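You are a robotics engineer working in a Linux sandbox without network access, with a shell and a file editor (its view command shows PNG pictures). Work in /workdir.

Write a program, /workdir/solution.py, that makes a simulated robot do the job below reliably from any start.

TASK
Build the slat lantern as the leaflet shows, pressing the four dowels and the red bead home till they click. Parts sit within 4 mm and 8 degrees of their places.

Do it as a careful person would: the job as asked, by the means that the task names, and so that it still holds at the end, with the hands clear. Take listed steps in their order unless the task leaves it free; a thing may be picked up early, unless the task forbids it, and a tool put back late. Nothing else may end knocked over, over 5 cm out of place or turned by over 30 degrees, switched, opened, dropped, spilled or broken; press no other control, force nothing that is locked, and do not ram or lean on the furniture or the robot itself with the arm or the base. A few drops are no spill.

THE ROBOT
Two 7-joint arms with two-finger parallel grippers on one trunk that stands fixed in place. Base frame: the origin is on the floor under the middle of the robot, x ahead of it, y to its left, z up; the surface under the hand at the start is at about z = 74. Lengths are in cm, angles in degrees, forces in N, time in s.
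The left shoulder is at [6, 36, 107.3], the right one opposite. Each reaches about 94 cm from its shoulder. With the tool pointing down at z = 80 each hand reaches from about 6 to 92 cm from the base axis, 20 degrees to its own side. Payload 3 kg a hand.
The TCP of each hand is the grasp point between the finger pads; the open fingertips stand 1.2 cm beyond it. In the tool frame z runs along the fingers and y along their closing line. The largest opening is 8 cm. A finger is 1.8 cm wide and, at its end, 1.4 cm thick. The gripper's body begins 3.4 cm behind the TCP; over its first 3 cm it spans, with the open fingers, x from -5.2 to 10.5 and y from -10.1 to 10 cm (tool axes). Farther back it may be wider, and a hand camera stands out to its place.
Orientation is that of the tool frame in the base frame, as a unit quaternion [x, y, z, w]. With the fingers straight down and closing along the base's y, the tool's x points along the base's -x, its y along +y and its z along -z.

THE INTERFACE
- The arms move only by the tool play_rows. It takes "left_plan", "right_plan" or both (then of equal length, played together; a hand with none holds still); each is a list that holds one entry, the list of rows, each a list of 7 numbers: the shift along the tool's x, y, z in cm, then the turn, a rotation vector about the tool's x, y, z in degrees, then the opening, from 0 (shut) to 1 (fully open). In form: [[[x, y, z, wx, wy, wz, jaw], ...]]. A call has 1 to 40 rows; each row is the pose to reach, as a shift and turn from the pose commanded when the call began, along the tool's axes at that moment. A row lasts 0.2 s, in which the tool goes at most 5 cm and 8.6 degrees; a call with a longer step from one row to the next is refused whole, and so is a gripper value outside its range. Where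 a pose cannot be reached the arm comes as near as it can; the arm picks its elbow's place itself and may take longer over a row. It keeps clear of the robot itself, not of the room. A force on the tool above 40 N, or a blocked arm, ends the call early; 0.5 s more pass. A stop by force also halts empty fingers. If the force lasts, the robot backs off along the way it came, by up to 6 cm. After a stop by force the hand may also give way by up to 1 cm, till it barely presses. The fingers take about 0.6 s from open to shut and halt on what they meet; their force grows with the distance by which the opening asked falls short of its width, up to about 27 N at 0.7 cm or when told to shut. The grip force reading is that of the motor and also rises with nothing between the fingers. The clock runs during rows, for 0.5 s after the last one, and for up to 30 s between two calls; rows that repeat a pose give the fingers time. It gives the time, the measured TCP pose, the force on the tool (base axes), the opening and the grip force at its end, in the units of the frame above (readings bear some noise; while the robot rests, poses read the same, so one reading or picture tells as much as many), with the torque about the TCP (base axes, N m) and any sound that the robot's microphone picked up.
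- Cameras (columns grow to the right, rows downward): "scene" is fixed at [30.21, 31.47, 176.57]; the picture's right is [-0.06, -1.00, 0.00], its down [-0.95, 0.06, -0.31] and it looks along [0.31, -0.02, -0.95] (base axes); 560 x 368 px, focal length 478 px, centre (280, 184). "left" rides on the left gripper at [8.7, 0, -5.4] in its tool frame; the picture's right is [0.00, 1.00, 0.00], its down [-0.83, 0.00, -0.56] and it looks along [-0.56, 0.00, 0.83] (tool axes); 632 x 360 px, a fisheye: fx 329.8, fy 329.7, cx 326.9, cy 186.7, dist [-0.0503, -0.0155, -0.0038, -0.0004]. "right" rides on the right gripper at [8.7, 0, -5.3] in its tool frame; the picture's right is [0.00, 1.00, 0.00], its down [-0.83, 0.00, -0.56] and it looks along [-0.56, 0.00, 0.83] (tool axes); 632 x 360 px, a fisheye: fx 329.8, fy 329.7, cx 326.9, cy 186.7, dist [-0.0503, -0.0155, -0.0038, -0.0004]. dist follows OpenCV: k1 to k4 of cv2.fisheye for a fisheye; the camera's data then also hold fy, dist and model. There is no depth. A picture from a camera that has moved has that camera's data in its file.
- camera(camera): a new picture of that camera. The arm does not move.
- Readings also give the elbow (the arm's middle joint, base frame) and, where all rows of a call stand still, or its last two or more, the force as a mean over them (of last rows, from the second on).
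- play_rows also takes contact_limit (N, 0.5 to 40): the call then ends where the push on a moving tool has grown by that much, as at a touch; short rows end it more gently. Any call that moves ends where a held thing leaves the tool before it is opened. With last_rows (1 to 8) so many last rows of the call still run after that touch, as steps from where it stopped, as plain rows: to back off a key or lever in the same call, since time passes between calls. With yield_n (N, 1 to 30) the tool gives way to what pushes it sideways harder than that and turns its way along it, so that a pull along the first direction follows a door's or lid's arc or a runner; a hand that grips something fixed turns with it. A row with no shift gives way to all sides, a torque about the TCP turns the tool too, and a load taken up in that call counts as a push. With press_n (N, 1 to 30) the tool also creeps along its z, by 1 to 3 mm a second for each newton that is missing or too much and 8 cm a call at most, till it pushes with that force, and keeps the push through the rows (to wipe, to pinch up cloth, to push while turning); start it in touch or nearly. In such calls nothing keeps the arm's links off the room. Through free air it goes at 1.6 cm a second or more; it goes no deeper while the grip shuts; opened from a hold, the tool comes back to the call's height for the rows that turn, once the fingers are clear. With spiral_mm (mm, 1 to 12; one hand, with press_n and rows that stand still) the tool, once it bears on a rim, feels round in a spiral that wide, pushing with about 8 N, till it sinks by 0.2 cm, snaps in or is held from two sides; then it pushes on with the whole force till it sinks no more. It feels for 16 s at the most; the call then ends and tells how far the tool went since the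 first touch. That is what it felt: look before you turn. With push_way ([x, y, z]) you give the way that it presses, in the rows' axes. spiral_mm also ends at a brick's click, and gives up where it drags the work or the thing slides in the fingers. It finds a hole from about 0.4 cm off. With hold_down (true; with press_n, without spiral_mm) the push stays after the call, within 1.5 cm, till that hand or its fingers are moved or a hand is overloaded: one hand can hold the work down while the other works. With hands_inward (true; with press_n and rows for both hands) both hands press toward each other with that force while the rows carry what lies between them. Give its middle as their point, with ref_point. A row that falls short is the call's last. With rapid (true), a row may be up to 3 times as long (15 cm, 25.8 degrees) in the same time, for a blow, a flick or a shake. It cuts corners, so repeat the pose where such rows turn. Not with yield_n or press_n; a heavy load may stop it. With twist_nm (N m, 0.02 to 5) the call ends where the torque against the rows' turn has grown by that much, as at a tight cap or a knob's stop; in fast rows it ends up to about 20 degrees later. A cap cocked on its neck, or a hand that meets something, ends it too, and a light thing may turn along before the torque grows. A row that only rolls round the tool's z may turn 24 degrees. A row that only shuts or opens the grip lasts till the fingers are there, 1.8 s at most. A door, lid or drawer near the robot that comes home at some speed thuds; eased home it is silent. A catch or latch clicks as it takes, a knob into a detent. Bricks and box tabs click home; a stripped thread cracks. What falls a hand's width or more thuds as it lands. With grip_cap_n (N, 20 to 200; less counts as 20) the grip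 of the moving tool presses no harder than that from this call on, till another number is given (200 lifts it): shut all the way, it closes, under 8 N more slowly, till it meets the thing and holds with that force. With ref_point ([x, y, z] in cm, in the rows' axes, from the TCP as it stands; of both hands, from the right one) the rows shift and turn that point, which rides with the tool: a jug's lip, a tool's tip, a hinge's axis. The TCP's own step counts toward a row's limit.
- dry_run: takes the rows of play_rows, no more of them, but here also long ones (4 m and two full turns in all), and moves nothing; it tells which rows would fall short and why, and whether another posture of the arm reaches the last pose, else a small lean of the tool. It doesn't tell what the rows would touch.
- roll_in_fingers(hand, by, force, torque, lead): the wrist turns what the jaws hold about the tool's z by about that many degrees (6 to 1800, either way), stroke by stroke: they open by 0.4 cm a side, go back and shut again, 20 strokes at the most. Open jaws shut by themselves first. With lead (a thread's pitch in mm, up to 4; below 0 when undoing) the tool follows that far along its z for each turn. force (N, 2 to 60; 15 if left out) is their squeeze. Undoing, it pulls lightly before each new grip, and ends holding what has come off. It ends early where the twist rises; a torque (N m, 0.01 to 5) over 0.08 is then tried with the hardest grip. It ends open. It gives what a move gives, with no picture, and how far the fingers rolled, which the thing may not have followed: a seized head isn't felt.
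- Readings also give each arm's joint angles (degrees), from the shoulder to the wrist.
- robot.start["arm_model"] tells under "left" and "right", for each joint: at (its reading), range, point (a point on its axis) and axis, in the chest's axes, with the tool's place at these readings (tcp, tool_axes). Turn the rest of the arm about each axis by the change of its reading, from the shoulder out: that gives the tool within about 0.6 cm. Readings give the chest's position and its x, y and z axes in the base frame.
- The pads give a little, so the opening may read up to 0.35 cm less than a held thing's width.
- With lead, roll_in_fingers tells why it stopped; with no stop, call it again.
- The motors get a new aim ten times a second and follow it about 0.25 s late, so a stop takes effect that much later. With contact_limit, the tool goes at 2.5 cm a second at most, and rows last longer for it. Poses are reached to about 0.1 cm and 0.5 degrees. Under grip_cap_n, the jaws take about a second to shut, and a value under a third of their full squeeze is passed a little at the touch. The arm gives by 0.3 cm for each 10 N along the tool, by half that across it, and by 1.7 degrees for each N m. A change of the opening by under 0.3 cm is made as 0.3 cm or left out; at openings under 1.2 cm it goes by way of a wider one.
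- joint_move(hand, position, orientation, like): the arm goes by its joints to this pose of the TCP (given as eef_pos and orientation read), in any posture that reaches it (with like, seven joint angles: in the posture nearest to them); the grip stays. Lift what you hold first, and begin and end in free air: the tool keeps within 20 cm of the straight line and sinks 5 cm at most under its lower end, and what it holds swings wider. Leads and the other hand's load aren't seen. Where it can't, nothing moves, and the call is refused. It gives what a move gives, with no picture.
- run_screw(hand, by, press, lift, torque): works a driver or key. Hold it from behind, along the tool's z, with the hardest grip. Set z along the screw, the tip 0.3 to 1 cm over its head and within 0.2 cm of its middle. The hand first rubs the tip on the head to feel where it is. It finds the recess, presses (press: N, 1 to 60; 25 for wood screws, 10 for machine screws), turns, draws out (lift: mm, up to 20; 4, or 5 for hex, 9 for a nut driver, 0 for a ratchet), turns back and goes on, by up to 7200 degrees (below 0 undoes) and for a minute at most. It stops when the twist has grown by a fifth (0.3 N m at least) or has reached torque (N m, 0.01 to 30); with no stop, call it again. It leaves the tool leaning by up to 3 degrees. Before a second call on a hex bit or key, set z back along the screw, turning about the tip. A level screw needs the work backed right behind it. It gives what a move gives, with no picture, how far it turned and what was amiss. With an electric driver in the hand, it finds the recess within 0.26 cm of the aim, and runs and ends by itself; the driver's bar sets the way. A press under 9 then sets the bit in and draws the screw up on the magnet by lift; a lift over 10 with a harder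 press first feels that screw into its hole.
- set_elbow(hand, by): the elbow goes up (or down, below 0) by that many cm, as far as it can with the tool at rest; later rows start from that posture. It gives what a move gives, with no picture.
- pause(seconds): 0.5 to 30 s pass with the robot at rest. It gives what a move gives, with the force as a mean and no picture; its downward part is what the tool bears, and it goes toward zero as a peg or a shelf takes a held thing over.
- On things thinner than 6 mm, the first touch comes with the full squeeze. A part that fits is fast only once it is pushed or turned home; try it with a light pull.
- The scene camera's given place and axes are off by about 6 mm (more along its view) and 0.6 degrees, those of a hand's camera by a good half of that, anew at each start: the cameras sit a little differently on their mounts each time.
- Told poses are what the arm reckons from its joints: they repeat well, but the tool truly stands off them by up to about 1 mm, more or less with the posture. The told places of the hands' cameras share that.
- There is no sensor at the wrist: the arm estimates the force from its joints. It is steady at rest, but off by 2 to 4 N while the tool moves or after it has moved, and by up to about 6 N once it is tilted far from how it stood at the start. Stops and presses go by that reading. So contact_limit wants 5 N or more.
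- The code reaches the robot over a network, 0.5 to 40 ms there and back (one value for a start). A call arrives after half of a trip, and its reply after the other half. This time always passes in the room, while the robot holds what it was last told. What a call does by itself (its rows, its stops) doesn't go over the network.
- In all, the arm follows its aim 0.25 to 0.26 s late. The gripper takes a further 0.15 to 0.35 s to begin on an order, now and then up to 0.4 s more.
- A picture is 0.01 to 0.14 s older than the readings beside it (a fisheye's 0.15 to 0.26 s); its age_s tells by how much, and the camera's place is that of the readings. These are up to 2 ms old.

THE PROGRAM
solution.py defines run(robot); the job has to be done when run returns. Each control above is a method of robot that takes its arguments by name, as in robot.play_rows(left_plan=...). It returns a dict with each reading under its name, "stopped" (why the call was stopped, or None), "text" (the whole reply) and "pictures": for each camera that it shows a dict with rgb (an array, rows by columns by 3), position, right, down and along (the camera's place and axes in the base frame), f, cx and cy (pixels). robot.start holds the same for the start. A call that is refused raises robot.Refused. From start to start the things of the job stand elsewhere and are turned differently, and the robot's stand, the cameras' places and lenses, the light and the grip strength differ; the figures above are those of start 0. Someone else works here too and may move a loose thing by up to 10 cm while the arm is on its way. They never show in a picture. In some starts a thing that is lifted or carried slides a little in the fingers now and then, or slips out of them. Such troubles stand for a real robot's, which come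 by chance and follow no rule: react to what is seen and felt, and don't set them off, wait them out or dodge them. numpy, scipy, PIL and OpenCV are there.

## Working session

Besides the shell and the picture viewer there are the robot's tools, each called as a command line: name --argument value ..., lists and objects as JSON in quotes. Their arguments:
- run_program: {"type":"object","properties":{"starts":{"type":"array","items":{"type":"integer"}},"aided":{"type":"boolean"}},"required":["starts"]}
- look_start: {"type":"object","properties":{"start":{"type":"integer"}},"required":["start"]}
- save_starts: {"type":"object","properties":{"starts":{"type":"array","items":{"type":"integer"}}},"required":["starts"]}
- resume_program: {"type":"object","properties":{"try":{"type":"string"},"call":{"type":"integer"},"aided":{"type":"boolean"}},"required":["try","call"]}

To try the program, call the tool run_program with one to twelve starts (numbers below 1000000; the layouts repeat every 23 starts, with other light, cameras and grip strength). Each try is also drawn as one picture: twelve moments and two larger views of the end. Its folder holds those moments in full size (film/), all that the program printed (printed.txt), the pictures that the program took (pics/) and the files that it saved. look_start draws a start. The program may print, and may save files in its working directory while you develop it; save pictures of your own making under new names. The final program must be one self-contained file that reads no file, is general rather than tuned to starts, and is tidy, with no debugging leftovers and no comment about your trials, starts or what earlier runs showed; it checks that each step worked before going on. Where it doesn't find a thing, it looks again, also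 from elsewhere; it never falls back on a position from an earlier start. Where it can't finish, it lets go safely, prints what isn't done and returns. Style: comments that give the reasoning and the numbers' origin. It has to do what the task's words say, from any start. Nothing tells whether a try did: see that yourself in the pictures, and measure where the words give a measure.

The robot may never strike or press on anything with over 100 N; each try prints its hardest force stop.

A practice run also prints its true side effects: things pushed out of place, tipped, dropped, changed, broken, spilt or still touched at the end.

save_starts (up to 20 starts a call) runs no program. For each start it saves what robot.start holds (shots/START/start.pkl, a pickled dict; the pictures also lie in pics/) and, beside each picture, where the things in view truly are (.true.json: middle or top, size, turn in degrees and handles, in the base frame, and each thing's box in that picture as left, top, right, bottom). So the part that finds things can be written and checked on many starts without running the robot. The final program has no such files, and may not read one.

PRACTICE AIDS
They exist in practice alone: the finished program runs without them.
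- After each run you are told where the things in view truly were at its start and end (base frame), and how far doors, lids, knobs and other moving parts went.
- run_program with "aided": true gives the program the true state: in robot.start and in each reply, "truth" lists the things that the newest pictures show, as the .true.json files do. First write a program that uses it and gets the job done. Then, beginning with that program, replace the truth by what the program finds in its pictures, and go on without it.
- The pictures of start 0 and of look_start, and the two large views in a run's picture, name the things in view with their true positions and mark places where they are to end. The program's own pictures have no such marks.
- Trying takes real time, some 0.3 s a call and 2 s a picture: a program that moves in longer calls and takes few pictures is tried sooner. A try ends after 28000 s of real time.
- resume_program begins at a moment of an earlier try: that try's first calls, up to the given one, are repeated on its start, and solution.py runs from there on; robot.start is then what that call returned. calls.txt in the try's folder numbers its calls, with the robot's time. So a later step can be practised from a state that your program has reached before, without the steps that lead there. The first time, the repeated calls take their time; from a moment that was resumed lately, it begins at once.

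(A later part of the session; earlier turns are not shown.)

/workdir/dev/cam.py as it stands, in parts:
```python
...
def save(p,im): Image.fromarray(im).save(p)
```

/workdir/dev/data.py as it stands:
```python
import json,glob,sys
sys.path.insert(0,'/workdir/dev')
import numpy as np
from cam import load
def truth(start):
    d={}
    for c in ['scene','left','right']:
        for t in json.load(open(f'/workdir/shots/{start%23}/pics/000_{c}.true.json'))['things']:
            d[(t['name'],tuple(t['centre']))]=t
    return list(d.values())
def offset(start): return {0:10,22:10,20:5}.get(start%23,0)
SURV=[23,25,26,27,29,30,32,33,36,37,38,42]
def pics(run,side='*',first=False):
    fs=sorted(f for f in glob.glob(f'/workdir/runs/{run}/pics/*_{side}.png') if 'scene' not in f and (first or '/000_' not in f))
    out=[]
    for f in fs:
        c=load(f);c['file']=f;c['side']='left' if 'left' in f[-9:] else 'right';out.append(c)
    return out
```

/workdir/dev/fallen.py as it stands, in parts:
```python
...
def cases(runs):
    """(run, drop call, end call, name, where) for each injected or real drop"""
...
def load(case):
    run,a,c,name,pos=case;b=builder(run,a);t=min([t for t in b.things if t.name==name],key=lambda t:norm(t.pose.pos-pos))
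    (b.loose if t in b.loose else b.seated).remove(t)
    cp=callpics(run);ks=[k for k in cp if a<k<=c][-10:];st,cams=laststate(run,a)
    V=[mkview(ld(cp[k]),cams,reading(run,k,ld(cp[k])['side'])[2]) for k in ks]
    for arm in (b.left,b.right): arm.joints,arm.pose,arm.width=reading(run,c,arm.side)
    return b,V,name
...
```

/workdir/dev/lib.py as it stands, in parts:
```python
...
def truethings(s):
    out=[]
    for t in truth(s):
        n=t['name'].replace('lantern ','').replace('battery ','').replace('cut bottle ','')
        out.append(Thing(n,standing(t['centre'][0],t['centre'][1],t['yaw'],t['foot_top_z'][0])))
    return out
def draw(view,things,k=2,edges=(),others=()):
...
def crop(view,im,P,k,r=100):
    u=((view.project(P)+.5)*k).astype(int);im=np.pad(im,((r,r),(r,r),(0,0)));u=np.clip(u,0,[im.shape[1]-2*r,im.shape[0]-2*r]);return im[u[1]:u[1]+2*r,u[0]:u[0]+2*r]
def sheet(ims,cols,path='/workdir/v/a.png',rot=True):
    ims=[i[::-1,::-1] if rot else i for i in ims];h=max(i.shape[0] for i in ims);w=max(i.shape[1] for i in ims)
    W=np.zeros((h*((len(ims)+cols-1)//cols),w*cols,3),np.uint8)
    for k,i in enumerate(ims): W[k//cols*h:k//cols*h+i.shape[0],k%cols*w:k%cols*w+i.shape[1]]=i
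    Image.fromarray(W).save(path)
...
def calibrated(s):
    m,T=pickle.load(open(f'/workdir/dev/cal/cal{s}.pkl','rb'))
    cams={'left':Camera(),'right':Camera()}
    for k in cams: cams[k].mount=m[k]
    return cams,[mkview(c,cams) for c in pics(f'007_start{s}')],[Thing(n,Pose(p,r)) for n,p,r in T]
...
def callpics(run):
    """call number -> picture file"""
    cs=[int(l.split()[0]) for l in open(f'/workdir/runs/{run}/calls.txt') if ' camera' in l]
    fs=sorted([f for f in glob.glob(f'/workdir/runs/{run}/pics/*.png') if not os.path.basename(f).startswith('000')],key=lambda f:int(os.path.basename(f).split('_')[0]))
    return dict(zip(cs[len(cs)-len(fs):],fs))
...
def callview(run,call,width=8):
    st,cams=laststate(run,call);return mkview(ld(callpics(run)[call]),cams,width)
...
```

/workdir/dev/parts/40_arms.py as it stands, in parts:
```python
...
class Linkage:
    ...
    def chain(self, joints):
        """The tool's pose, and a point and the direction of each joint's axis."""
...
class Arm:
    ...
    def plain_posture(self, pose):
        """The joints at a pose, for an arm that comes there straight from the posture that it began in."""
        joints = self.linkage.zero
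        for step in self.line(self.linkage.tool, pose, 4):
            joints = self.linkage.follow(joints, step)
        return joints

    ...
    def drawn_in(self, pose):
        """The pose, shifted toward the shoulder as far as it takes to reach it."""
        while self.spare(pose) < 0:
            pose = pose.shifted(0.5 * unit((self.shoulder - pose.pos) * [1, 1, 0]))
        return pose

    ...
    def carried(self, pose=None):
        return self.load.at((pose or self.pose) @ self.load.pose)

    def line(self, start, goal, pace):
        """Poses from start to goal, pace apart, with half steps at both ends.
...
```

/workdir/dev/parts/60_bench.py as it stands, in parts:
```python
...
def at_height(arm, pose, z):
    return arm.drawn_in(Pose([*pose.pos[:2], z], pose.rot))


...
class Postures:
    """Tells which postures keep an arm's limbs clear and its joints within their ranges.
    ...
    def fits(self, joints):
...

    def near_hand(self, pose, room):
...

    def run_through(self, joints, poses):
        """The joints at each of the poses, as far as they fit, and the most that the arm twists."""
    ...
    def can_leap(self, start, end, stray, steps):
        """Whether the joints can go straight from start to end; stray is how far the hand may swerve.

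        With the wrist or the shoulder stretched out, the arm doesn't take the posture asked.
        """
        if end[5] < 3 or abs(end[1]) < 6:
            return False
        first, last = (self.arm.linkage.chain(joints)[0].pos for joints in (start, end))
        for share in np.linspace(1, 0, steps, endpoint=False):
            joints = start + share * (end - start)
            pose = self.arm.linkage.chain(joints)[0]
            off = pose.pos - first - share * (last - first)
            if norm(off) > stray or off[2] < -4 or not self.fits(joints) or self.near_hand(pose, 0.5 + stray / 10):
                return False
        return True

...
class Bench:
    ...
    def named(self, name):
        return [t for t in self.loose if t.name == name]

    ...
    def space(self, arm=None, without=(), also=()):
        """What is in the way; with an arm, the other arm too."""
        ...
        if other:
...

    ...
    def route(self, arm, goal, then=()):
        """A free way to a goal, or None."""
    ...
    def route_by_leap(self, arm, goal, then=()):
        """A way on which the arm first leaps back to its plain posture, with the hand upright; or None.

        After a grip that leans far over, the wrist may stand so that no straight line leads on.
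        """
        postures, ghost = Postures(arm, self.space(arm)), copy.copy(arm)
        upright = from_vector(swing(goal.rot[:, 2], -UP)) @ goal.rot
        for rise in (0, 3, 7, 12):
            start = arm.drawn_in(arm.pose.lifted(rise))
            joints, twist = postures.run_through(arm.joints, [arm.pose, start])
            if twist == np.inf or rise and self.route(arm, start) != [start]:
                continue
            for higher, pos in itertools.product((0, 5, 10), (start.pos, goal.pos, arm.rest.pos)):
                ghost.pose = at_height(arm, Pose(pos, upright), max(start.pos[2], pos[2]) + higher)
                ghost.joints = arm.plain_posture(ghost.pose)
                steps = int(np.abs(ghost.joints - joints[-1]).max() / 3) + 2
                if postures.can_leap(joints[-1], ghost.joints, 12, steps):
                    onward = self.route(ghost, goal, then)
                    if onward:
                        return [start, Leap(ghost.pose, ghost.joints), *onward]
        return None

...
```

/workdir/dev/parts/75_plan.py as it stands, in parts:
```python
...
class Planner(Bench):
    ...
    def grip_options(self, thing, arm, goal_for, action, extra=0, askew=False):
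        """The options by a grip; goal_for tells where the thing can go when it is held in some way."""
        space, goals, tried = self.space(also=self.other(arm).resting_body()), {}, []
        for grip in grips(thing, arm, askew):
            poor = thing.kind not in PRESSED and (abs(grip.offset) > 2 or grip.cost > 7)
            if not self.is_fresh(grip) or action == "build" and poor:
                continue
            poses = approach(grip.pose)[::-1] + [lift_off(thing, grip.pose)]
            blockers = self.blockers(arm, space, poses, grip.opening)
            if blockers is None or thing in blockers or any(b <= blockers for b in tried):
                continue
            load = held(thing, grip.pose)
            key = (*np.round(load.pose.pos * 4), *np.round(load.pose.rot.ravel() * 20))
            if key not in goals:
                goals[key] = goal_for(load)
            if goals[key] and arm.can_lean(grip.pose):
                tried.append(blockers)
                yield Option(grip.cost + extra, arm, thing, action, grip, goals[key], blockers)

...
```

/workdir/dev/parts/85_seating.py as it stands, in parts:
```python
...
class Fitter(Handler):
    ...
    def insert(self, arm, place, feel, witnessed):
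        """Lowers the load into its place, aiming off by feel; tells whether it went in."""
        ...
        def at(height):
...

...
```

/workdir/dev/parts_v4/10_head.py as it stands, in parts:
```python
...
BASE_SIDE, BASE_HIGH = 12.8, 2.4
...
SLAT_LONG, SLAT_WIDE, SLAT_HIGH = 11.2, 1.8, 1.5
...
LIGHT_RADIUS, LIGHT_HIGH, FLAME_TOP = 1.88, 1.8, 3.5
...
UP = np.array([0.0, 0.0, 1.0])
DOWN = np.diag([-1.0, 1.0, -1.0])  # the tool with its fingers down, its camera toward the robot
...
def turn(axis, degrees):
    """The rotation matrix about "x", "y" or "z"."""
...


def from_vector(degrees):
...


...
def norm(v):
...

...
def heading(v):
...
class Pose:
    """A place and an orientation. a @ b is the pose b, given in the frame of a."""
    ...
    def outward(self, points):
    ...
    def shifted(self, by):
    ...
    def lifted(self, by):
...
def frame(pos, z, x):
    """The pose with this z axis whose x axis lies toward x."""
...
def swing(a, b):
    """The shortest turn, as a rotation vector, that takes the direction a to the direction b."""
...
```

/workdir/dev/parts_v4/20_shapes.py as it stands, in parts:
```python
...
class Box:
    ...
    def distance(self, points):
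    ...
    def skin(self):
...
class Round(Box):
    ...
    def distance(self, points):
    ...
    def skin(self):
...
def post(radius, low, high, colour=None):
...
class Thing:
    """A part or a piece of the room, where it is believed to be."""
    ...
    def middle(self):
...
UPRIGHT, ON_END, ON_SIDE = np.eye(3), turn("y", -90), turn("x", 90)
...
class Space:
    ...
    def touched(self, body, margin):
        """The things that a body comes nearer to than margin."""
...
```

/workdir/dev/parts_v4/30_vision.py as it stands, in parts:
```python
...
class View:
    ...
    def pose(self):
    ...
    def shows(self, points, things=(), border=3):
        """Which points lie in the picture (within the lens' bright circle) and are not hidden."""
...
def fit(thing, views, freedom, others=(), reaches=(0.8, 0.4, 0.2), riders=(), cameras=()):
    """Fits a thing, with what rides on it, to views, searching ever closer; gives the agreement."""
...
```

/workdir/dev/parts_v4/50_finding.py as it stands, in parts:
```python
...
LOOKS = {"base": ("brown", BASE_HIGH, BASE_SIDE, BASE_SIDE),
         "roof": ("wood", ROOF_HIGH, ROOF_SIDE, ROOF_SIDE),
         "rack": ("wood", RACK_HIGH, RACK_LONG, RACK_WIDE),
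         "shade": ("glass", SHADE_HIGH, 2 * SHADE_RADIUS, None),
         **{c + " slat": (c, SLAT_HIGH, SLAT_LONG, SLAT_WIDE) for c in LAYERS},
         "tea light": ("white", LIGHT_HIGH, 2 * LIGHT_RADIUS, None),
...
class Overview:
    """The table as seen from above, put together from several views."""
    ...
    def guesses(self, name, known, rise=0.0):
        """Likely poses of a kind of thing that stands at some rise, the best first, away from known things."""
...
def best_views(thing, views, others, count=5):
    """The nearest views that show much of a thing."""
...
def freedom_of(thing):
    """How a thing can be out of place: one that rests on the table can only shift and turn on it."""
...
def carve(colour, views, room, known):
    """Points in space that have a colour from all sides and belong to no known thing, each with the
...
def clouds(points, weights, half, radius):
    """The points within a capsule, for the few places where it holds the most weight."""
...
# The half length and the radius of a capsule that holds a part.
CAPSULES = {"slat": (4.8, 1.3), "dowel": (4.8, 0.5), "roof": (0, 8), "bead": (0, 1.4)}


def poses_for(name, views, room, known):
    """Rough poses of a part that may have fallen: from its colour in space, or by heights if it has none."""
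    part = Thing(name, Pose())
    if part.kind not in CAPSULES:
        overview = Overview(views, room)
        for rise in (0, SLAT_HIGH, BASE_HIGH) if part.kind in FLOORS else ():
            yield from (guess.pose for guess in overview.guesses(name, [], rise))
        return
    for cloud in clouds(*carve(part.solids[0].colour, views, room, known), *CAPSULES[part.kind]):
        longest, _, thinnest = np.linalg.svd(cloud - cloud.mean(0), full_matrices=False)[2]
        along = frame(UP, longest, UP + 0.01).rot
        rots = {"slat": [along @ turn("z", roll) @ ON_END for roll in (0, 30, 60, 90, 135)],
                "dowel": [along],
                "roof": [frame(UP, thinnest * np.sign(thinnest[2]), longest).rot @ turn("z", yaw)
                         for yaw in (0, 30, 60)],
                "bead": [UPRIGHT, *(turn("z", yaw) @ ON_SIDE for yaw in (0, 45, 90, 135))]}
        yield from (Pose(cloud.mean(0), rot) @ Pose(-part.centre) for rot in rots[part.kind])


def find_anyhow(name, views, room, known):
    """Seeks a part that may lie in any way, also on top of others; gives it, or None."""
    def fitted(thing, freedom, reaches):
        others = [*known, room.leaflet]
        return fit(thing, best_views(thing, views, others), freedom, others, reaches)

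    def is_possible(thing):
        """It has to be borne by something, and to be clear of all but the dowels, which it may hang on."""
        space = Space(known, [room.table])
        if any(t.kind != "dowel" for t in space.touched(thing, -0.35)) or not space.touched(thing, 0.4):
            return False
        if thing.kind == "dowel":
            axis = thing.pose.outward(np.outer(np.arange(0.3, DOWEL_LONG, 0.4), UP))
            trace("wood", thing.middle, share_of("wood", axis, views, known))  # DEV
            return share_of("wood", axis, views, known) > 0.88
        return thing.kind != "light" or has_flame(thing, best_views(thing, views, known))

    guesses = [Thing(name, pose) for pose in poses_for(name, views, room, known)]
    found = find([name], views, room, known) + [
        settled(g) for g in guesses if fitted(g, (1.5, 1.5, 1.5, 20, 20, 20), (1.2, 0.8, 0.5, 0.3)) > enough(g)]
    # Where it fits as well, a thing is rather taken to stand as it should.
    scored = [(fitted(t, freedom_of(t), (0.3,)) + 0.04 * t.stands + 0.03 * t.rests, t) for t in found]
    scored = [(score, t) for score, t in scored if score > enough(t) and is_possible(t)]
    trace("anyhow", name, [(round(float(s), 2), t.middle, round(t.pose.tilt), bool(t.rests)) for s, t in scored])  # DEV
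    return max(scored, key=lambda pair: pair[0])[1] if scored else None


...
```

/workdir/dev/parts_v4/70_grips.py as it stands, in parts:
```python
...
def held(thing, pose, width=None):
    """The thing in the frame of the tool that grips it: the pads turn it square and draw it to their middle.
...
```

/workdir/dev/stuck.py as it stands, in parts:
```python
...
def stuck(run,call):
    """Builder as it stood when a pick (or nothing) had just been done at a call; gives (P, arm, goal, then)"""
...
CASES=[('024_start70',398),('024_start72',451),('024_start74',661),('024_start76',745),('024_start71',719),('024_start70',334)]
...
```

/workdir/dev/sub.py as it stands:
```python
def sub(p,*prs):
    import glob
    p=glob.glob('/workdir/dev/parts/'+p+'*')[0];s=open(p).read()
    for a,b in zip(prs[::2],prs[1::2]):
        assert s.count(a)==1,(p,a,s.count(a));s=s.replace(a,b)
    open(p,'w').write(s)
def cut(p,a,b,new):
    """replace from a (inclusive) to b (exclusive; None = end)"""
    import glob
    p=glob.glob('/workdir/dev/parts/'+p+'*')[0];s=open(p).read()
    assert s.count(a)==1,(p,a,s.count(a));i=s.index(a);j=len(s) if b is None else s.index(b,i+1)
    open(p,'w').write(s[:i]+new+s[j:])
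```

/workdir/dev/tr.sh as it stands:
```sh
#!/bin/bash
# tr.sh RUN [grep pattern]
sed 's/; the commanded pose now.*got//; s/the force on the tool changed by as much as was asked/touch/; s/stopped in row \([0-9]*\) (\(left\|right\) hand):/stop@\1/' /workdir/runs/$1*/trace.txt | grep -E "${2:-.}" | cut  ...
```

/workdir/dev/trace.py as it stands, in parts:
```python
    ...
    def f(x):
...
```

```bash
cd /workdir && cat > /tmp/d1.py <<'EOF'
import sys; sys.path.insert(0,'/workdir/dev')
from stuck import *
for c in [CASES[i] for i in (0,1,5)]:
    P,A,g,th=stuck(*c)
    po=Postures(A,P.space(A));print('room',po.room,'joints',A.joints, 'limits',A.linkage.limits.T)
    upright = from_vector(swing(g.rot[:, 2], -UP)) @ g.rot
    for rise in (0,7):
        start=A.pose.lifted(rise);j,tw=po.run_through(A.joints,[A.pose,start]);print(rise,tw,j[-1])
        for pos in (start.pos,g.pos,A.rest.pos):
            G=copy.copy(A);G.pose=at_height(A,Pose(pos,upright),max(start.pos[2],pos[2])+5);G.joints=A.plain_posture(G.pose)
            a,b=j[-1],G.joints;f,l=A.linkage.chain(a)[0].pos,A.linkage.chain(b)[0].pos
            S=np.linspace(0,1,11);ps=[A.linkage.chain(a+s*(b-a))[0] for s in S];off=np.array([p.pos-f-s*(l-f) for p,s in zip(ps,S)])
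            print('   ',b.round(),'stray',norm(off).max().round(1),'sink',off[:,2].min().round(1),''.join('.' if po.fits(a+s*(b-a)) else 'F' for s in S),''.join('H' if po.near_hand(p,1.7) else '.' for p in ps),bool(P.route(G,g,th)),bool(P.route(G,g)),A.plain_posture(th[0]).round())
EOF
python3 /tmp/d1.py 2>&1 | cut -c1-250
```

```text
024_start70 build dowel left 20 0 False
room 0.55 joints [ 72.4  43.6 -46.8 127.8   1.9 -12.7  45.6] limits [[-164.  -99. -164.    6. -164.  -33. -209.]
 [ 164.   99.  164.  174.  164.  179.  119.]]
0 46.7405293332616 [ 72.323  43.583 -46.74  127.798   1.889 -12.694  45.611]
    [ 10.  27.  14. 106.  -9.  48.   0.] stray 8.1 sink -8.0 ........... ........... True True [ 22.  63.  10.  62. -14.  36.   6.]
    [ 21.  57.  15.  51. -13.  74.   5.] stray 12.2 sink -9.7 ........... ...H....... True True [ 22.  63.  10.  62. -14.  36.   6.]
    [  1. -15.   1. 134.   0.  61. -27.] stray 6.7 sink -5.9 ........... ........... True True [ 22.  63.  10.  62. -14.  36.   6.]
7 inf [ 72.4  43.6 -46.8 127.8   1.9 -12.7  45.6]
    [  9.  22.  15. 103.  -7.  56.  -1.] stray 8.7 sink -8.6 ........... ........... True True [ 22.  63.  10.  62. -14.  36.   6.]
    [ 21.  54.  16.  51. -13.  77.   5.] stray 12.7 sink -10.1 ........... ........... True True [ 22.  63.  10.  62. -14.  36.   6.]
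    [  1. -15.   1. 134.   0.  61. -27.] stray 6.7 sink -5.9 ........... ........... True True [ 22.  63.  10.  62. -14.  36.   6.]
024_start72 shift orange slat left -44 0 True
room 0.55 joints [  38.4   41.    -5.   109.4 -110.1   21.8  -39.7] limits [[-164.  -99. -164.    6. -164.  -33. -209.]
 [ 164.   99.  164.  174.  164.  179.  119.]]
0 5.031300944078268 [  38.427   40.985   -5.031  109.439 -110.025   21.845  -39.843]
    [ 15.  38.  19. 106. -18.  39. -45.] stray 2.2 sink -0.3 ........... HHHHHHHHHHH True True [   3.   36.   24.  119.   75.   30. -137.]
    [ 13.  25.  19. 118. -13.  39. -50.] stray 2.6 sink -0.0 ........... HHHHH...... True True [   3.   36.   24.  119.   75.   30. -137.]
    [  5. -15.  -2. 134.  -1.  61. -87.] stray 12.2 sink -0.0 ........... H.H........ True True [   3.   36.   24.  119.   75.   30. -137.]
7 5.9151196429244335 [  38.726   31.487   -5.915  114.774 -100.843   20.418  -50.667]
    [ 15.  30.  21. 106. -14.  46. -47.] stray 3.2 sink -0.2 ........... ........... True True [   3.   36.   24.  119.   75.   30. -137.]
    [ 13.  23.  20. 118. -12.  41. -51.] stray 2.8 sink -0.1 ........... ........... True True [   3.   36.   24.  119.   75.   30. -137.]
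    [  5. -15.  -2. 134.  -1.  61. -87.] stray 10.9 sink 0.0 ........... ........... True True [   3.   36.   24.  119.   75.   30. -137.]
024_start70 build dowel left -44 0 True
room 0.55 joints [ 56.4  59.9 -30.1  86.8 -47.2   8.3 -85.3] limits [[-164.  -99. -164.    6. -164.  -33. -209.]
 [ 164.   99.  164.  174.  164.  179.  119.]]
0 30.172957765047734 [ 56.528  59.93  -30.172  86.84  -47.193   8.451 -85.195]
    [ 24.  59.  15.  63. -15.  60.  14.] stray 3.5 sink -3.1 ........... HHHHHHHHHH. False True [  22.   38.   -6.  109.  145.   15. -150.]
    [  5.  30.  10. 105.  -7.  45.  -8.] stray 5.8 sink -1.8 ........... HH.HHHHHH.. True True [  22.   38.   -6.  109.  145.   15. -150.]
    [  1. -15.   1. 134.   0.  61. -24.] stray 12.7 sink 0.0 ........... H.......... True True [  22.   38.   -6.  109.  145.   15. -150.]
7 29.808280263001897 [ 55.557  50.109 -27.57   91.812 -46.927  12.106 -91.022]
    [ 23.  54.  17.  63. -15.  66.  14.] stray 3.2 sink -2.7 ........... ........... False True [  22.   38.   -6.  109.  145.   15. -150.]
    [  5.  28.  10. 105.  -6.  47.  -8.] stray 5.2 sink -1.6 ........... .....HHH... True True [  22.   38.   -6.  109.  145.   15. -150.]
    [  1. -15.   1. 134.   0.  61. -24.] stray 11.3 sink 0.0 ........... ........... True True [  22.   38.   -6.  109.  145.   15. -150.]
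```

```bash
cd /workdir && cat > /tmp/e3.py <<'EOF'
import sys; sys.path.insert(0,'/workdir/dev')
from sub import *
sub('60','''            off = pose.pos - first - share * (last - first)
            if norm(off) > stray or off[2] < -4 or not self.fits(joints) or self.near_hand(pose, 0.5 + stray / 10):
                return False
''','''            if norm(pose.pos - first - share * (last - first)) > stray or pose.pos[2] < min(first[2], last[2]) - 4:
                return False
            if not self.fits(joints) or self.near_hand(pose, 0.5 + stray / 10):
                return False
''',
'''        for rise in (0, 3, 7, 12):
            start = arm.drawn_in(arm.pose.lifted(rise))
            joints, twist = postures.run_through(arm.joints, [arm.pose, start])
            if twist == np.inf or rise and self.route(arm, start) != [start]:
                continue
''','''        touching = postures.near_hand(arm.pose, 0.1)
        for rise in (0, 3, 7, 12):
            start = arm.drawn_in(arm.pose.lifted(rise))
            joints, twist = postures.run_through(arm.joints, [arm.pose, start])
            if twist == np.inf or any(postures.near_hand(p, 0.1) - touching for p in arm.line(arm.pose, start, 1)):
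                break
''')
EOF
python3 /tmp/e3.py; python3 dev/stuck.py 2>&1 | sed 's/array//g' | cut -c1-330 | grep -v "^024_start7[146]" | grep LEAP\\\|None
```

```text
   0s [64.94 10.62 86.27] [([64.94, 10.62, 86.27]), ('LEAP', ([ 52.,  34., 103.]), ([  1., -12.,   1., 139.,   0.,  53., -27.])), ([ 77.417,  -3.264, 103.   ]), ([77.417, -3.264, 89.543])]
   9s [59.5   0.65 76.93] [([59.5 ,  0.65, 79.93]), ('LEAP', ([59.5 ,  0.65, 84.93]), ([ 15.,  35.,  20., 106., -17.,  42., -46.])), ('LEAP', ([59.5 ,  0.65, 84.93]), ([ 50.,  34., -18., 106.,  15.,  42., -66.])), ([59.5  ,  0.65 , 82.013]), ([56.6  ,  4.838, 82.013]), ([56.6  ,  4.838, 82.013])]
   31s [70.54 -6.47 78.44] [([70.54, -6.47, 85.44]), ('LEAP', ([ 52.,  34., 103.]), ([  1., -12.,   2., 139.,   0.,  53., -24.])), ([52.   , 34.   , 83.413]), ('LEAP', ([52.   , 34.   , 83.413]), ([ 38.,  15., -32., 144.,  20.,  24., -38.])), ([64.939, 23.37 , 83.413]), ([65.774, 22.684, 83.913]), ([68.696, 20.284, 83.913]), ([6
```

```bash
cd /workdir && dev/tr.sh 024_start72 "." 200 | awk -F'[][]' '$2>=335 && $2<=442' | grep -v "refit.* \[-\?0.0.* -\?0.0\|anyhow\|travel\|posture" | cut -c1-170; ls runs/024_start72/s04[2-4]*
```

```text
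[335] gripped orange slat 1.76 [-1.4  0.5 -1.5] (0.02,0.00,1.47 r[   0.  -179.9    0. ])
[336] lifted None 1.76 [-0.9  2.6 -1.9]
[337] INJECT drop orange slat [74.21 22.98 87.78]
[339] TROUBLE the left hand was stopped on its way (injected)
[364] refit base 0.72 [0.14 0.13 0.  ] 0.04
[364] refit roof 0.87 [-0. -0.  0.] -0.03
[364] refit green slat 0.56 [-0.19  0.68  0.  ] -1.81
[364] refit blue slat 0.85 [-0.   -0.01  0.  ] -0.00
[364] sits orange slat 0.00 [0. 0. 0.] (4.30,-0.00,3.90 r[ 0.  0. 90.]) top [ 4.3 -0.   5.4]
[364] sits orange slat 0.00 [0. 0. 0.] (-4.30,0.00,3.90 r[ 0.  0. 90.]) top [-4.3  0.   5.4]
[364] missing orange slat (77.59,39.85,74.90 r[89.3 13.4 13.4]) 90.00
[364] ===== orange slat : build orange slat left [59.45 28.85 74.  ] 0 0 2.60 (-4.30,0.00,3.90 r[ -0.  -0. -90.])
[369] refit orange slat 1.00 [0.   0.02 0.  ] -0.09
[370] down None [ 0.04  0.02 -0.01] [0.4 0.9 0. ] [ 11.5  33.   -3.3 126.7   4.1  20.6   5.1]
[371] gripped orange slat 1.76 [0.6 0.7 0. ] (0.03,0.00,1.49 r[  0.  179.9  -0. ])
[372] lifted None 1.76 [ 0.5 -1.7 -0.4]
[373] INJECT drop orange slat [59.54 27.08 78.27]
[375] TROUBLE the left hand was stopped on its way (injected)
[399] refit base 0.72 [ 0. -0.  0.] 0.03
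[399] refit roof 0.90 [ 0.   -0.01  0.  ] -0.03
[399] refit yellow slat 0.88 [0.   0.01 0.  ] -0.13
[399] refit yellow slat 0.87 [ 0.02 -0.01  0.  ] -0.10
[399] refit green slat 0.75 [ 0.02 -0.01  0.  ] -0.19
[399] refit green slat 1.00 [0. 0. 0.] -0.06
[399] refit bead 0.94 [0.   0.01 0.  ] 0.00
[399] refit blue slat 0.76 [-0.    0.01  0.  ] 0.02
[399] refit orange slat 0.91 [ 0.01 -0.   -0.  ] -0.06
[399] sits orange slat 0.00 [0. 0. 0.] (4.30,0.00,3.90 r[ 0.  0. 90.]) top [ 4.3 -0.   5.4]
[399] sits orange slat 0.00 [0. 0. 0.] (-4.30,0.00,3.90 r[ 0.  0. 90.]) top [-4.3  0.   5.4]
[399] missing orange slat (59.54,27.09,74.00 r[-0.   0.   0.2]) 0.00
[399] ===== orange slat : shift blue slat left [60.49 23.68 74.  ] 0 -4 2.30 (59.60,8.30,74.00 r[0. 0. 0.])
[405] down None [-0.02 -0.01  0.01] [-0.2  0.7  0.1] [ 21.4  31.3  -5.9 130.6   9.4  18.4  12.2]
[406] gripped blue slat 1.79 [1.6 0.7 2.2] (-4.02,0.00,1.52 r[  -0.  -179.9    0. ])
[407] lifted None 1.79 [-0.5  2.  -1.9]
[409] load blue slat 1.00 (0.05,0.02,0.00 r[ 0.2 -0.8  0.1])
[411] lower stop@7 touch [-0.04  0.01  0.35] [-1.5  1.5  0.1] 1.79
[414] ===== orange slat : build orange slat left [59.54 27.09 74.  ] 0 0 3.30 (-4.30,0.00,3.90 r[ -0.  -0. -90.])
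[417] refit orange slat 1.00 [ 0.01  0.01 -0.  ] -0.10
[418] down None [0.03 0.01 0.04] [0.1 1.6 1. ] [ 15.9  33.4  -5.5 126.    8.7  20.8   3.4]
[419] gripped orange slat 1.76 [0.  1.6 1.1] (0.04,-0.00,1.54 r[  -0.  -179.9   -0. ])
[420] lifted None 1.76 [ 0.1  2.5 -0.9]
[422] lantern 0.73 [-0.06  0.04  0.  ] 0.02 
[422] load orange slat 1.00 (-0.03,0.02,-0.02 r[ 0.  -0.1 -0.1])
[422] aim [0.03 0.05 0.03] [-0.23  0.49 -0.15] [23.7 41.8 -5.4 85.2  4.1 52.8 12. ]
[424] lower None [-0.04 -0.03  0.01] [-1.4  0.1 -0.4] 1.76
[425] lantern 0.85 [-0.02 -0.01  0.  ] -0.00 
[425] load orange slat 0.97 (0.01,-0.01,-0.01 r[ 0.2 -0.2 -0.1])
[425] in (0.00,-0.01,5.10 r[ 0.  -0.3  0.2]) 0.25
[428] lantern 0.82 [ 0.02 -0.01  0.  ] -0.06 
[428] sits orange slat 0.86 [-0.04 -0.    0.05] (-4.31,0.04,3.95 r[  0.    0.  -89.9]) top [-4.31  0.04  5.45]
[428] ===== orange slat : shift orange slat left [77.6  39.84 74.9 ] 12 4.70 2.84 (59.60,1.55,74.90 r[90.  0.  0.])
[432] refit orange slat 0.65 [-0.15  0.05  0.  ] 0.12
[433] down None [-0.03  0.03  0.01] [0.3 0.6 0.6] [ 2.9 58.6 -7.8 79.  12.4 31.  -8.4]
[434] gripped orange slat 1.48 [0.4 1.3 1. ] (4.67,0.75,-0.06 r[  12.8 -120.9  120.9])
[435] lifted None 1.48 [ 1.3  1.  -0.6]
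[437] load orange slat 1.00 (-0.05,-0.07,-0.07 r[-0.  -0.6  0.7])
[439] lower stop@7 touch [ 0.05 -0.01  0.37] [0.2 1.8 0.9] 1.48
[442] refit orange slat 1.00 [ 0.02 -0.05  0.  ] 0.10
[442] ===== orange slat : shift orange slat left [59.62  1.5  74.9 ] -44 0 3.00 (55.85,3.80,79.60 r[ 0. 90. -0.])
runs/024_start72/s0422_aim_orange_slat.jpg
runs/024_start72/s0425_aim_orange_slat.jpg
runs/024_start72/s0428_sits_orange_slat.jpg
runs/024_start72/s0432_over_orange_slat.jpg
runs/024_start72/s0437_put_orange_slat.jpg
runs/024_start72/s0448_over_orange_slat.jpg
```

```bash
cd /workdir && python3 - <<'EOF'
from PIL import Image
a=Image.open('runs/024_start72/s0432_over_orange_slat.jpg');b=Image.open('runs/024_start72/film/04_'+[f for f in __import__('os').listdir('runs/024_start72/film') if f.startswith('04')][0][3:])
W=Image.new('RGB',(a.width,a.height));W.paste(a,(0,0));W.resize((760,433)).save('v/a.png')
EOF
ls runs/024_start72/film; sed -n 428,438p runs/024_start72/calls.txt | cut -c1-120
```

```text
00_0s.png
01_85s.png
02_125s.png
03_219s.png
04_346s.png
05_489s.png
06_748s.png
07_990s.png
08_1228s.png
09_1519s.png
10_1804s.png
11_2191s.png
428 947.8 s camera
429 978.9 s play_rows
430 981.6 s play_rows
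431 986.3 s play_rows
432 986.3 s camera
433 990.3 s play_rows
434 991.8 s play_rows
435 992.7 s play_rows
436 1002.0 s play_rows
437 1002.0 s camera
438 1003.2 s play_rows
```

View /workdir/v/a.png

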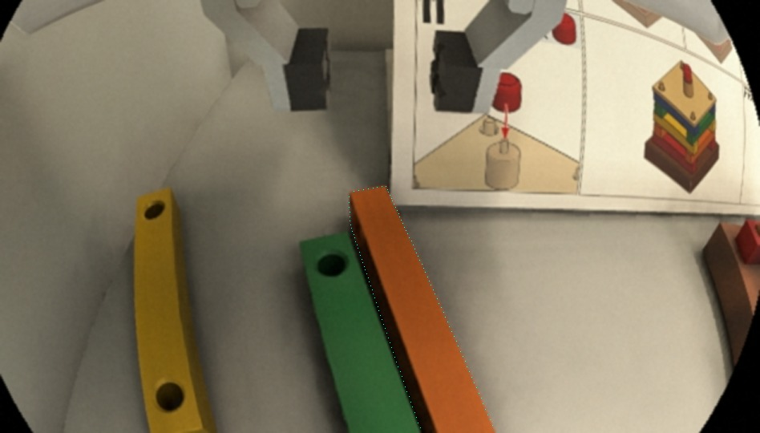

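```bash
cd /workdir && cat > /tmp/d2.py <<'EOF'
import sys; sys.path.insert(0,'/workdir/dev')
from stuck import *
P,A,g,th=stuck('024_start72',435)
w=P.route(A,g,th)
green=min(P.named('green slat'),key=lambda t:-t.pose.pos[0])
ps=[p for a,b in zip([A.pose]+w,w) if isinstance(b,Pose) for p in A.line(a if isinstance(a,Pose) else a.pose,b,2.5)]
for p in ps[:22]:
    L=A.carried(p);print(p.pos.round(1),round(heading((p.rot@DOWN)[:,0])),'low',round(L.lowest,2),'far end',L.pose.outward([[5.6,0,.75],[-5.6,0,.75]])[:,:2].round(1).tolist(),'gap',green.distance(L.skin()).min().round(2))
EOF
python3 /tmp/d2.py; python3 dev/rep.py 024_start72 435-436 | cut -c1-250
```

```text
024_start72 shift orange slat left 12 4.7 True
[82.  40.6 78.1] 2 low 76.25 far end [[83.0, 40.6], [71.8, 40.2]] gap 0.77
[82.  40.6 79.3] 2 low 77.5 far end [[83.0, 40.6], [71.8, 40.2]] gap 2.02
[81.  40.  79.3] 2 low 77.5 far end [[82.0, 40.1], [70.8, 39.7]] gap 2.02
[79.  38.9 79.3] 2 low 77.5 far end [[80.0, 38.9], [68.8, 38.6]] gap 2.03
[77.  37.8 79.3] 2 low 77.5 far end [[78.0, 37.8], [66.8, 37.5]] gap 2.04
[75.1 36.6 79.3] 1 low 77.5 far end [[76.0, 36.7], [64.8, 36.4]] gap 2.13
[73.1 35.5 79.3] 1 low 77.5 far end [[74.0, 35.5], [62.8, 35.3]] gap 2.65
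[71.1 34.4 79.3] 1 low 77.5 far end [[72.1, 34.4], [60.9, 34.2]] gap 3.45
[69.1 33.2 79.3] 1 low 77.51 far end [[70.1, 33.3], [58.9, 33.1]] gap 4.41
[67.1 32.1 79.3] 1 low 77.51 far end [[68.1, 32.1], [56.9, 32.0]] gap 5.94
[65.1 31.  79.3] 1 low 77.51 far end [[66.1, 31.0], [54.9, 30.9]] gap 7.85
[64.1 30.4 79.3] 0 low 77.51 far end [[65.1, 30.4], [53.9, 30.3]] gap 8.87
[63.5 30.1 78.6] 0 low 76.76 far end [[64.5, 30.1], [53.3, 30.0]] gap 9.39
[62.8 29.7 77.8] 0 low 76.01 far end [[63.8, 29.7], [52.6, 29.6]] gap 9.99
[61.8 29.1 77.8] 0 low 76.01 far end [[62.8, 29.1], [51.6, 29.0]] gap 11.18
[59.6 27.9 77.8] 0 low 76.01 far end [[60.6, 27.9], [49.4, 27.8]] gap 13.58
[58.5 27.2 77.8] 0 low 76.01 far end [[59.5, 27.2], [48.3, 27.2]] gap 14.79
[58.8 26.  77.8] 0 low 76.01 far end [[59.8, 26.0], [48.6, 26.0]] gap 15.45
[59.3 23.6 77.8] 0 low 76.01 far end [[60.3, 23.6], [49.1, 23.6]] gap 16.97
[59.8 21.2 77.8] 0 low 76.01 far end [[60.8, 21.2], [49.6, 21.2]] gap 18.7
[60.3 18.7 77.8] 0 low 76.01 far end [[61.3, 18.7], [50.1, 18.7]] gap 20.59
[60.9 16.3 77.8] 0 low 76.01 far end [[61.9, 16.3], [50.7, 16.3]] gap 22.59
435 play_rows {} | time_s: 992.7 | p: [82.03, 40.61, 76.82] | F: [1.3, 1.0, -0.6] | width: 1.48 | ff: 39.3 | left joints allow a turn about the tool's z of: [230.0, -140.0]
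436 play_rows {} | time_s: 1002.0 | p: [64.27, 0.7, 77.88] | F: [-0.4, -0.1, -0.2] | width: 1.48 | ff: 39.7 | left joints allow a turn about the tool's z of: [280.0, -120.0]
```

```bash
cd /workdir && python3 - <<'EOF'
import sys; sys.path.insert(0,'dev')
from lib import *
run='024_start72';cp=callpics(run);ks=[k for k in sorted(cp) if 432<k<470];print(ks)
P=np.array([76,45,74.7]);ims=[]
for k in ks:
    v=callview(run,k)
    if v.shows(P[None])[0]: print(k);ims.append(crop(v,draw(v,[],2),P,2,150))
f=np.array(Image.open(f'runs/{run}/film/07_990s.png').convert('RGB'))[::-1,::-1]
sheet(ims[:2]+[f],3)
EOF
```

```text
[437, 442, 448, 456, 460, 462, 464, 466, 468]
456
460
464
468
```

View /workdir/v/a.png

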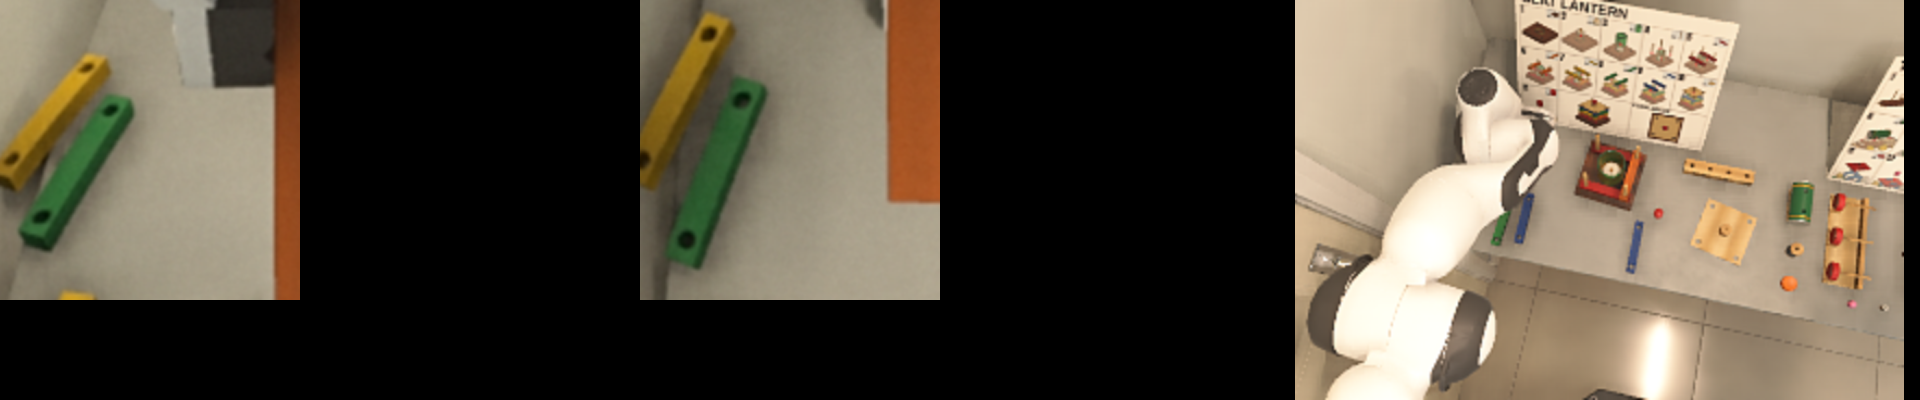

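```bash
cd /workdir && cat > /tmp/e4.py <<'EOF'
import sys; sys.path.insert(0,'/workdir/dev')
from sub import *
sub('75','''            load = held(thing, grip.pose)
            key =''','''            load = held(thing, grip.pose)
            if askew and space.touched(load.at(grip.pose @ load.pose), 0.05) - {thing, self.room.table}:
                continue  # as the pads turn the slat square, it would knock its neighbour away
            key =''')
cut('50','    def is_possible(thing):','        if thing.kind == "dowel":','''    def is_possible(thing):
        """It has to be borne by something, and to be clear of all but what it may hang on or stand in."""
        gaps = {t: t.distance(thing.skin()).min() for t in [*known, room.table]}
        if min(gaps.values()) > 0.4 or any(gap < -0.35 and t.kind not in ("dowel", "shade") for t, gap in gaps.items()):
            return False
''')
sub('50','''CAPSULES = {"slat": (4.8, 1.3), "dowel": (4.8, 0.5), "roof": (0, 8), "bead": (0, 1.4)}''',
'''CAPSULES = {"slat": (4.8, 1.3), "dowel": (4.8, 0.5), "roof": (0, 8), "bead": (0, 1.4), "shade": (0, 4.4)}''')
cut('50','def poses_for(name','def find_anyhow','''def poses_for(name, views, room, known):
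    """Rough poses of a part that may have fallen: from its colour in space, or by heights if it has none."""
    part = Thing(name, Pose())
    lying = [turn("z", yaw) @ ON_SIDE for yaw in range(0, 180, 30)]
    if part.kind in ("light", "shade"):
        overview = Overview(views, room)
        for rise in (0, SLAT_HIGH, BASE_HIGH):
            yield from (guess.pose for guess in overview.guesses(name, [], rise))
    if part.kind not in CAPSULES:
        return
    colour = "wood" if part.kind == "dowel" else LOOKS[name][0]
    for cloud in clouds(*carve(colour, views, room, known), *CAPSULES[part.kind]):
        longest, _, thinnest = np.linalg.svd(cloud - cloud.mean(0), full_matrices=False)[2]
        along = frame(UP, longest, UP + 0.01).rot
        rots = {"slat": [along @ turn("z", roll) @ ON_END for roll in (0, 30, 60, 90, 135)],
                "dowel": [along],
                "roof": [frame(UP, thinnest * np.sign(thinnest[2]), longest).rot @ turn("z", yaw)
                         for yaw in (0, 30, 60)],
                "bead": [UPRIGHT, *lying], "shade": lying}
        yield from (Pose(cloud.mean(0), rot) @ Pose(-part.centre) for rot in rots[part.kind])


''')
EOF
python3 /tmp/e4.py; timeout 560 python3 dev/fallen.py 024_start7[03579] 2>&1 | cut -c1-260
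```

```text
0 024_start70 52 tea light 3s (array([55.9, -3.6, 75.8]), 0, True) [(1.0, 55.9, -3.6, 75.8, 0), (1.0, 55.9, -3.6, 75.8, 0)] []
1 024_start70 87 tea light 3s (array([64.6,  6.9, 75.8]), 0, True) [(1.05, 64.6, 6.9, 75.8, 0), (1.05, 64.6, 6.9, 75.8, 0), (1.05, 64.6, 6.9, 75.8, 0), (1.04, 64.6, 6.9, 75.8, 0)] []
2 024_start70 201 dowel 8s (array([71.9, -6.4, 74.4]), 90, True) [(0.54, 71.9, -6.4, 74.4, 90), (0.55, 71.9, -6.4, 74.4, 90)] [([71.9, -6.4, 74.4], 1.0), ([71.9, -6.4, 74.4], 1.0)]
3 024_start70 324 dowel 7s (array([72. , -6.4, 74.4]), 90, True) [(0.56, 72.0, -6.4, 74.4, 90), (0.38, 82.9, -4.4, 75.7, 73), (0.38, 82.9, -4.4, 75.7, 73), (0.31, 82.2, -3.3, 76.1, 74)] [([72.0, -6.4, 74.4], 1.0), ([82.9, -4.4, 75.7], 1.0), ([82.9, -4.4, 75.7]
4 024_start73 74 orange slat 3s (array([62.4, -3.8, 74.8]), 0, True) [(0.71, 62.4, -3.8, 74.8, 0), (0.73, 62.4, -3.8, 74.8, 0), (0.73, 62.4, -3.8, 74.8, 0), (0.57, 62.3, -3.8, 74.9, 90)] []
5 024_start73 136 dowel 8s (array([75.8, -8.3, 79.1]), 0, True) [(0.51, 75.8, -8.3, 79.1, 0), (0.49, 75.8, -8.3, 79.1, 0)] [([75.8, -8.3, 79.1], 1.0), ([75.8, -8.3, 79.1], 1.0)]
6 024_start73 197 dowel 7s None [] []
7 024_start73 269 dowel 7s None [] []
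8 024_start75 50 tea light 3s (array([ 83.9, -18.6,  75.8]), 0, True) [(1.01, 83.9, -18.6, 75.8, 0), (1.0, 83.9, -18.6, 75.8, 0)] []
9 024_start75 119 blue slat 3s (array([64. ,  5.7, 74.8]), 0, True) [(1.07, 64.0, 5.7, 74.8, 0), (1.07, 64.0, 5.7, 74.8, 0), (1.07, 64.0, 5.7, 74.8, 0), (1.07, 61.1, 33.1, 74.8, 0)] []
10 024_start75 183 dowel 6s (array([ 77.2, -10. ,  79.1]), 0, True) [(0.51, 77.2, -10.0, 79.1, 0), (0.51, 77.2, -10.0, 79.1, 0), (0.51, 77.2, -10.0, 79.1, 0)] [([77.2, -10.0, 79.1], 1.0), ([77.2, -10.0, 79.1], 1.0), ([77.2, -10.0, 79.1], 1.0)]
11 024_start75 269 dowel 6s (array([ 77.2, -10. ,  79.1]), 0, True) [(0.54, 77.2, -10.0, 79.1, 0), (0.49, 77.2, -10.0, 79.1, 0)] [([77.2, -10.0, 79.1], 1.0), ([77.2, -10.0, 79.1], 1.0)]
12 024_start77 60 tea light 3s (array([71.5,  9.4, 78.1]), 1, False) [(0.93, 71.5, 9.4, 78.1, 1), (0.94, 71.5, 9.4, 78.1, 1)] []
13 024_start77 108 blue slat 3s (array([60.6, 31. , 74.8]), 0, True) [(0.98, 65.4, 4.1, 74.8, 0), (0.98, 65.4, 4.1, 74.8, 0), (0.67, 65.4, 4.1, 74.9, 90), (1.06, 60.6, 31.0, 74.8, 0)] []
14 024_start77 135 shade 7s (array([61.7, 18.3, 77.3]), 0, True) [(0.8, 61.7, 18.3, 77.3, 0), (0.82, 61.7, 18.3, 77.3, 0), (0.82, 61.7, 18.3, 77.3, 0), (0.82, 61.7, 18.3, 77.3, 0)] []
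15 024_start77 167 shade 5s (array([60.4, 17.6, 76.9]), 90, True) [(0.9, 60.4, 17.6, 76.9, 90), (0.9, 60.4, 17.6, 76.9, 90), (0.9, 60.4, 17.6, 76.9, 90)] []
16 024_start79 60 tea light 3s None [] []
```

```bash
cd /workdir && cat > /tmp/d3.py <<'EOF'
import sys; sys.path.insert(0,'/workdir/dev')
from fallen import *
b,V,name=load(cases(['024_start79'])[0])
ov=Overview(V,b.room);S=[post(LIGHT_RADIUS,0,LIGHT_HIGH,"white"),post(.35,LIGHT_HIGH,FLAME_TOP)]
ims=[]
for g in ov.guesses(name,b.things,0.6):
    print('guess',g.pose.pos);R=[]
    for tilt in (90,138):
        for yaw in range(0,360,60):
            t=Thing(name,Pose(g.pose.pos*[1,1,0]+[0,0,75.9],turn('z',yaw)@turn('x',tilt))@Pose([0,0,-.9]),S)
            s=fit(t,best_views(t,V,b.things),(1.5,1.5,1.5,20,20,20),b.things,(1.2,.8,.5,.3));R.append((s,t))
    print([(round(s,2),round(t.pose.tilt),t.middle.round(1).tolist()) for s,t in sorted(R,key=lambda r:-r[0])[:5]])
    t=max(R,key=lambda r:r[0])[1]
    for v in best_views(t,V,b.things,3): ims.append(crop(v,draw(v,[t],2,others=b.things),t.middle,2,100))
sheet(ims[:6],6)
EOF
python3 /tmp/d3.py
```

```text
guess [74.233  3.8   74.6  ]
[(np.float64(0.95), 135, [74.5, 3.2, 75.2]), (np.float64(0.84), 113, [75.0, 3.7, 75.5]), (np.float64(0.84), 51, [73.6, 3.7, 76.4]), (np.float64(0.83), 69, [73.5, 3.9, 76.1]), (np.float64(0.82), 139, [74.8, 3.9, 75.3])]
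guess [82.9    9.467 74.6  ]
[(np.float64(0.37), 134, [83.9, 9.9, 73.7]), (np.float64(0.37), 134, [84.0, 9.9, 73.6]), (np.float64(0.32), 106, [84.9, 8.1, 74.8]), (np.float64(0.32), 156, [84.3, 9.3, 75.4]), (np.float64(0.31), 42, [83.8, 10.2, 76.6])]
guess [82.9   16.467 74.6  ]
[(np.float64(0.31), 138, [83.2, 17.0, 74.9]), (np.float64(0.28), 126, [82.9, 17.5, 74.9]), (np.float64(0.28), 117, [83.7, 16.5, 75.4]), (np.float64(0.27), 149, [83.8, 16.7, 74.6]), (np.float64(0.27), 132, [83.1, 17.5, 74.9])]
guess [78.9   41.467 74.6  ]
[(np.float64(0.33), 120, [76.7, 40.7, 77.1]), (np.float64(0.25), 106, [78.6, 41.4, 76.8]), (np.float64(0.23), 127, [78.0, 40.8, 75.9]), (np.float64(0.22), 130, [79.7, 40.6, 75.4]), (np.float64(0.22), 62, [79.3, 41.3, 76.9])]
guess [82.9   24.133 74.6  ]
[(np.float64(0.41), 123, [82.4, 24.0, 75.6]), (np.float64(0.37), 119, [82.2, 24.1, 76.0]), (np.float64(0.36), 57, [83.8, 23.3, 76.9]), (np.float64(0.36), 133, [82.1, 24.5, 76.7]), (np.float64(0.27), 76, [83.7, 24.1, 77.3])]
guess [72.233 41.133 74.6  ]
[(np.float64(0.3), 134, [74.1, 40.9, 73.3]), (np.float64(0.28), 93, [72.1, 39.2, 76.0]), (np.float64(0.26), 49, [72.2, 40.8, 75.3]), (np.float64(0.22), 114, [71.7, 36.2, 77.2]), (np.float64(0.22), 130, [73.3, 41.7, 74.0])]
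```

```bash
cd /workdir && cat > /tmp/d4.py <<'EOF'
import sys; sys.path.insert(0,'/workdir/dev')
from lib import *
S=[post(LIGHT_RADIUS,0,LIGHT_HIGH,"white"),post(.35,LIGHT_HIGH,FLAME_TOP)]
for s in SURV:
    cams,V,T=calibrated(s);L=[t for t in T if t.name=='tea light']
    if not L: continue
    tr=[t for t in truethings(s%23) if t.name=='tea light'][0];oth=[t for t in T if t is not L[0]];out=[]
    for sol in (None,S):
        for n in (5,1):
            t=Thing('tea light',L[0].pose.shifted([.3,-.3,0]),sol);sc=fit(t,best_views(t,V,oth,n),freedom_of(t),oth,(1,.5,.3));out.append(f'{sc:.2f} {(t.pose.pos-tr.pose.pos)[:2].round(2)}')
    print(s,' | '.join(out))
EOF
python3 /tmp/d4.py
```

```text
23 0.82 [-0.05  0.  ] | 1.00 [-0.05  0.01] | 0.41 [-0.01  0.  ] | 0.58 [ 1.4  -0.26]
25 1.00 [-0.01  0.06] | 1.00 [-0.01  0.03] | 0.50 [-0.01  0.06] | 0.55 [0.76 0.3 ]
26 0.99 [-0.05  0.09] | 1.00 [-0.04  0.08] | 0.69 [-0.04  0.1 ] | 0.72 [-0.04  0.09]
27 0.91 [-0.29 -0.02] | 0.97 [-0.27 -0.03] | 0.57 [-0.27 -0.01] | 0.72 [-0.28 -0.02]
29 0.98 [-0.05 -0.03] | 0.93 [-0.1  -0.09] | 0.51 [-0.03 -0.04] | 0.69 [ 1.08 -0.91]
30 1.00 [-0.19 -0.15] | 1.00 [-0.11 -0.17] | 0.57 [-0.18 -0.17] | 0.60 [-0.13 -0.17]
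32 0.98 [-0.04  0.11] | 1.00 [-0.02  0.11] | 0.57 [-0.02  0.1 ] | 0.71 [-0.02  0.09]
33 1.00 [ 0.02 -0.1 ] | 1.00 [ 0.04 -0.07] | 0.57 [ 0.03 -0.1 ] | 0.55 [ 0.02 -0.06]
36 0.99 [-0.08 -0.14] | 1.00 [-0.04 -0.24] | 0.57 [-0.08 -0.14] | 0.57 [-0.06 -0.24]
37 0.97 [ 0.03 -0.12] | 1.00 [ 0.01 -0.09] | 0.71 [ 0.03 -0.1 ] | 1.00 [ 0.01 -0.09]
38 1.00 [ 0.03 -0.05] | 1.00 [0.03 0.01] | 0.56 [ 0.07 -0.03] | 0.65 [0.04 0.02]
42 0.98 [-0.12 -0.08] | 1.00 [-0.02 -0.12] | 0.47 [-0.1 -0.1] | 0.55 [ 0.78 -0.29]
```

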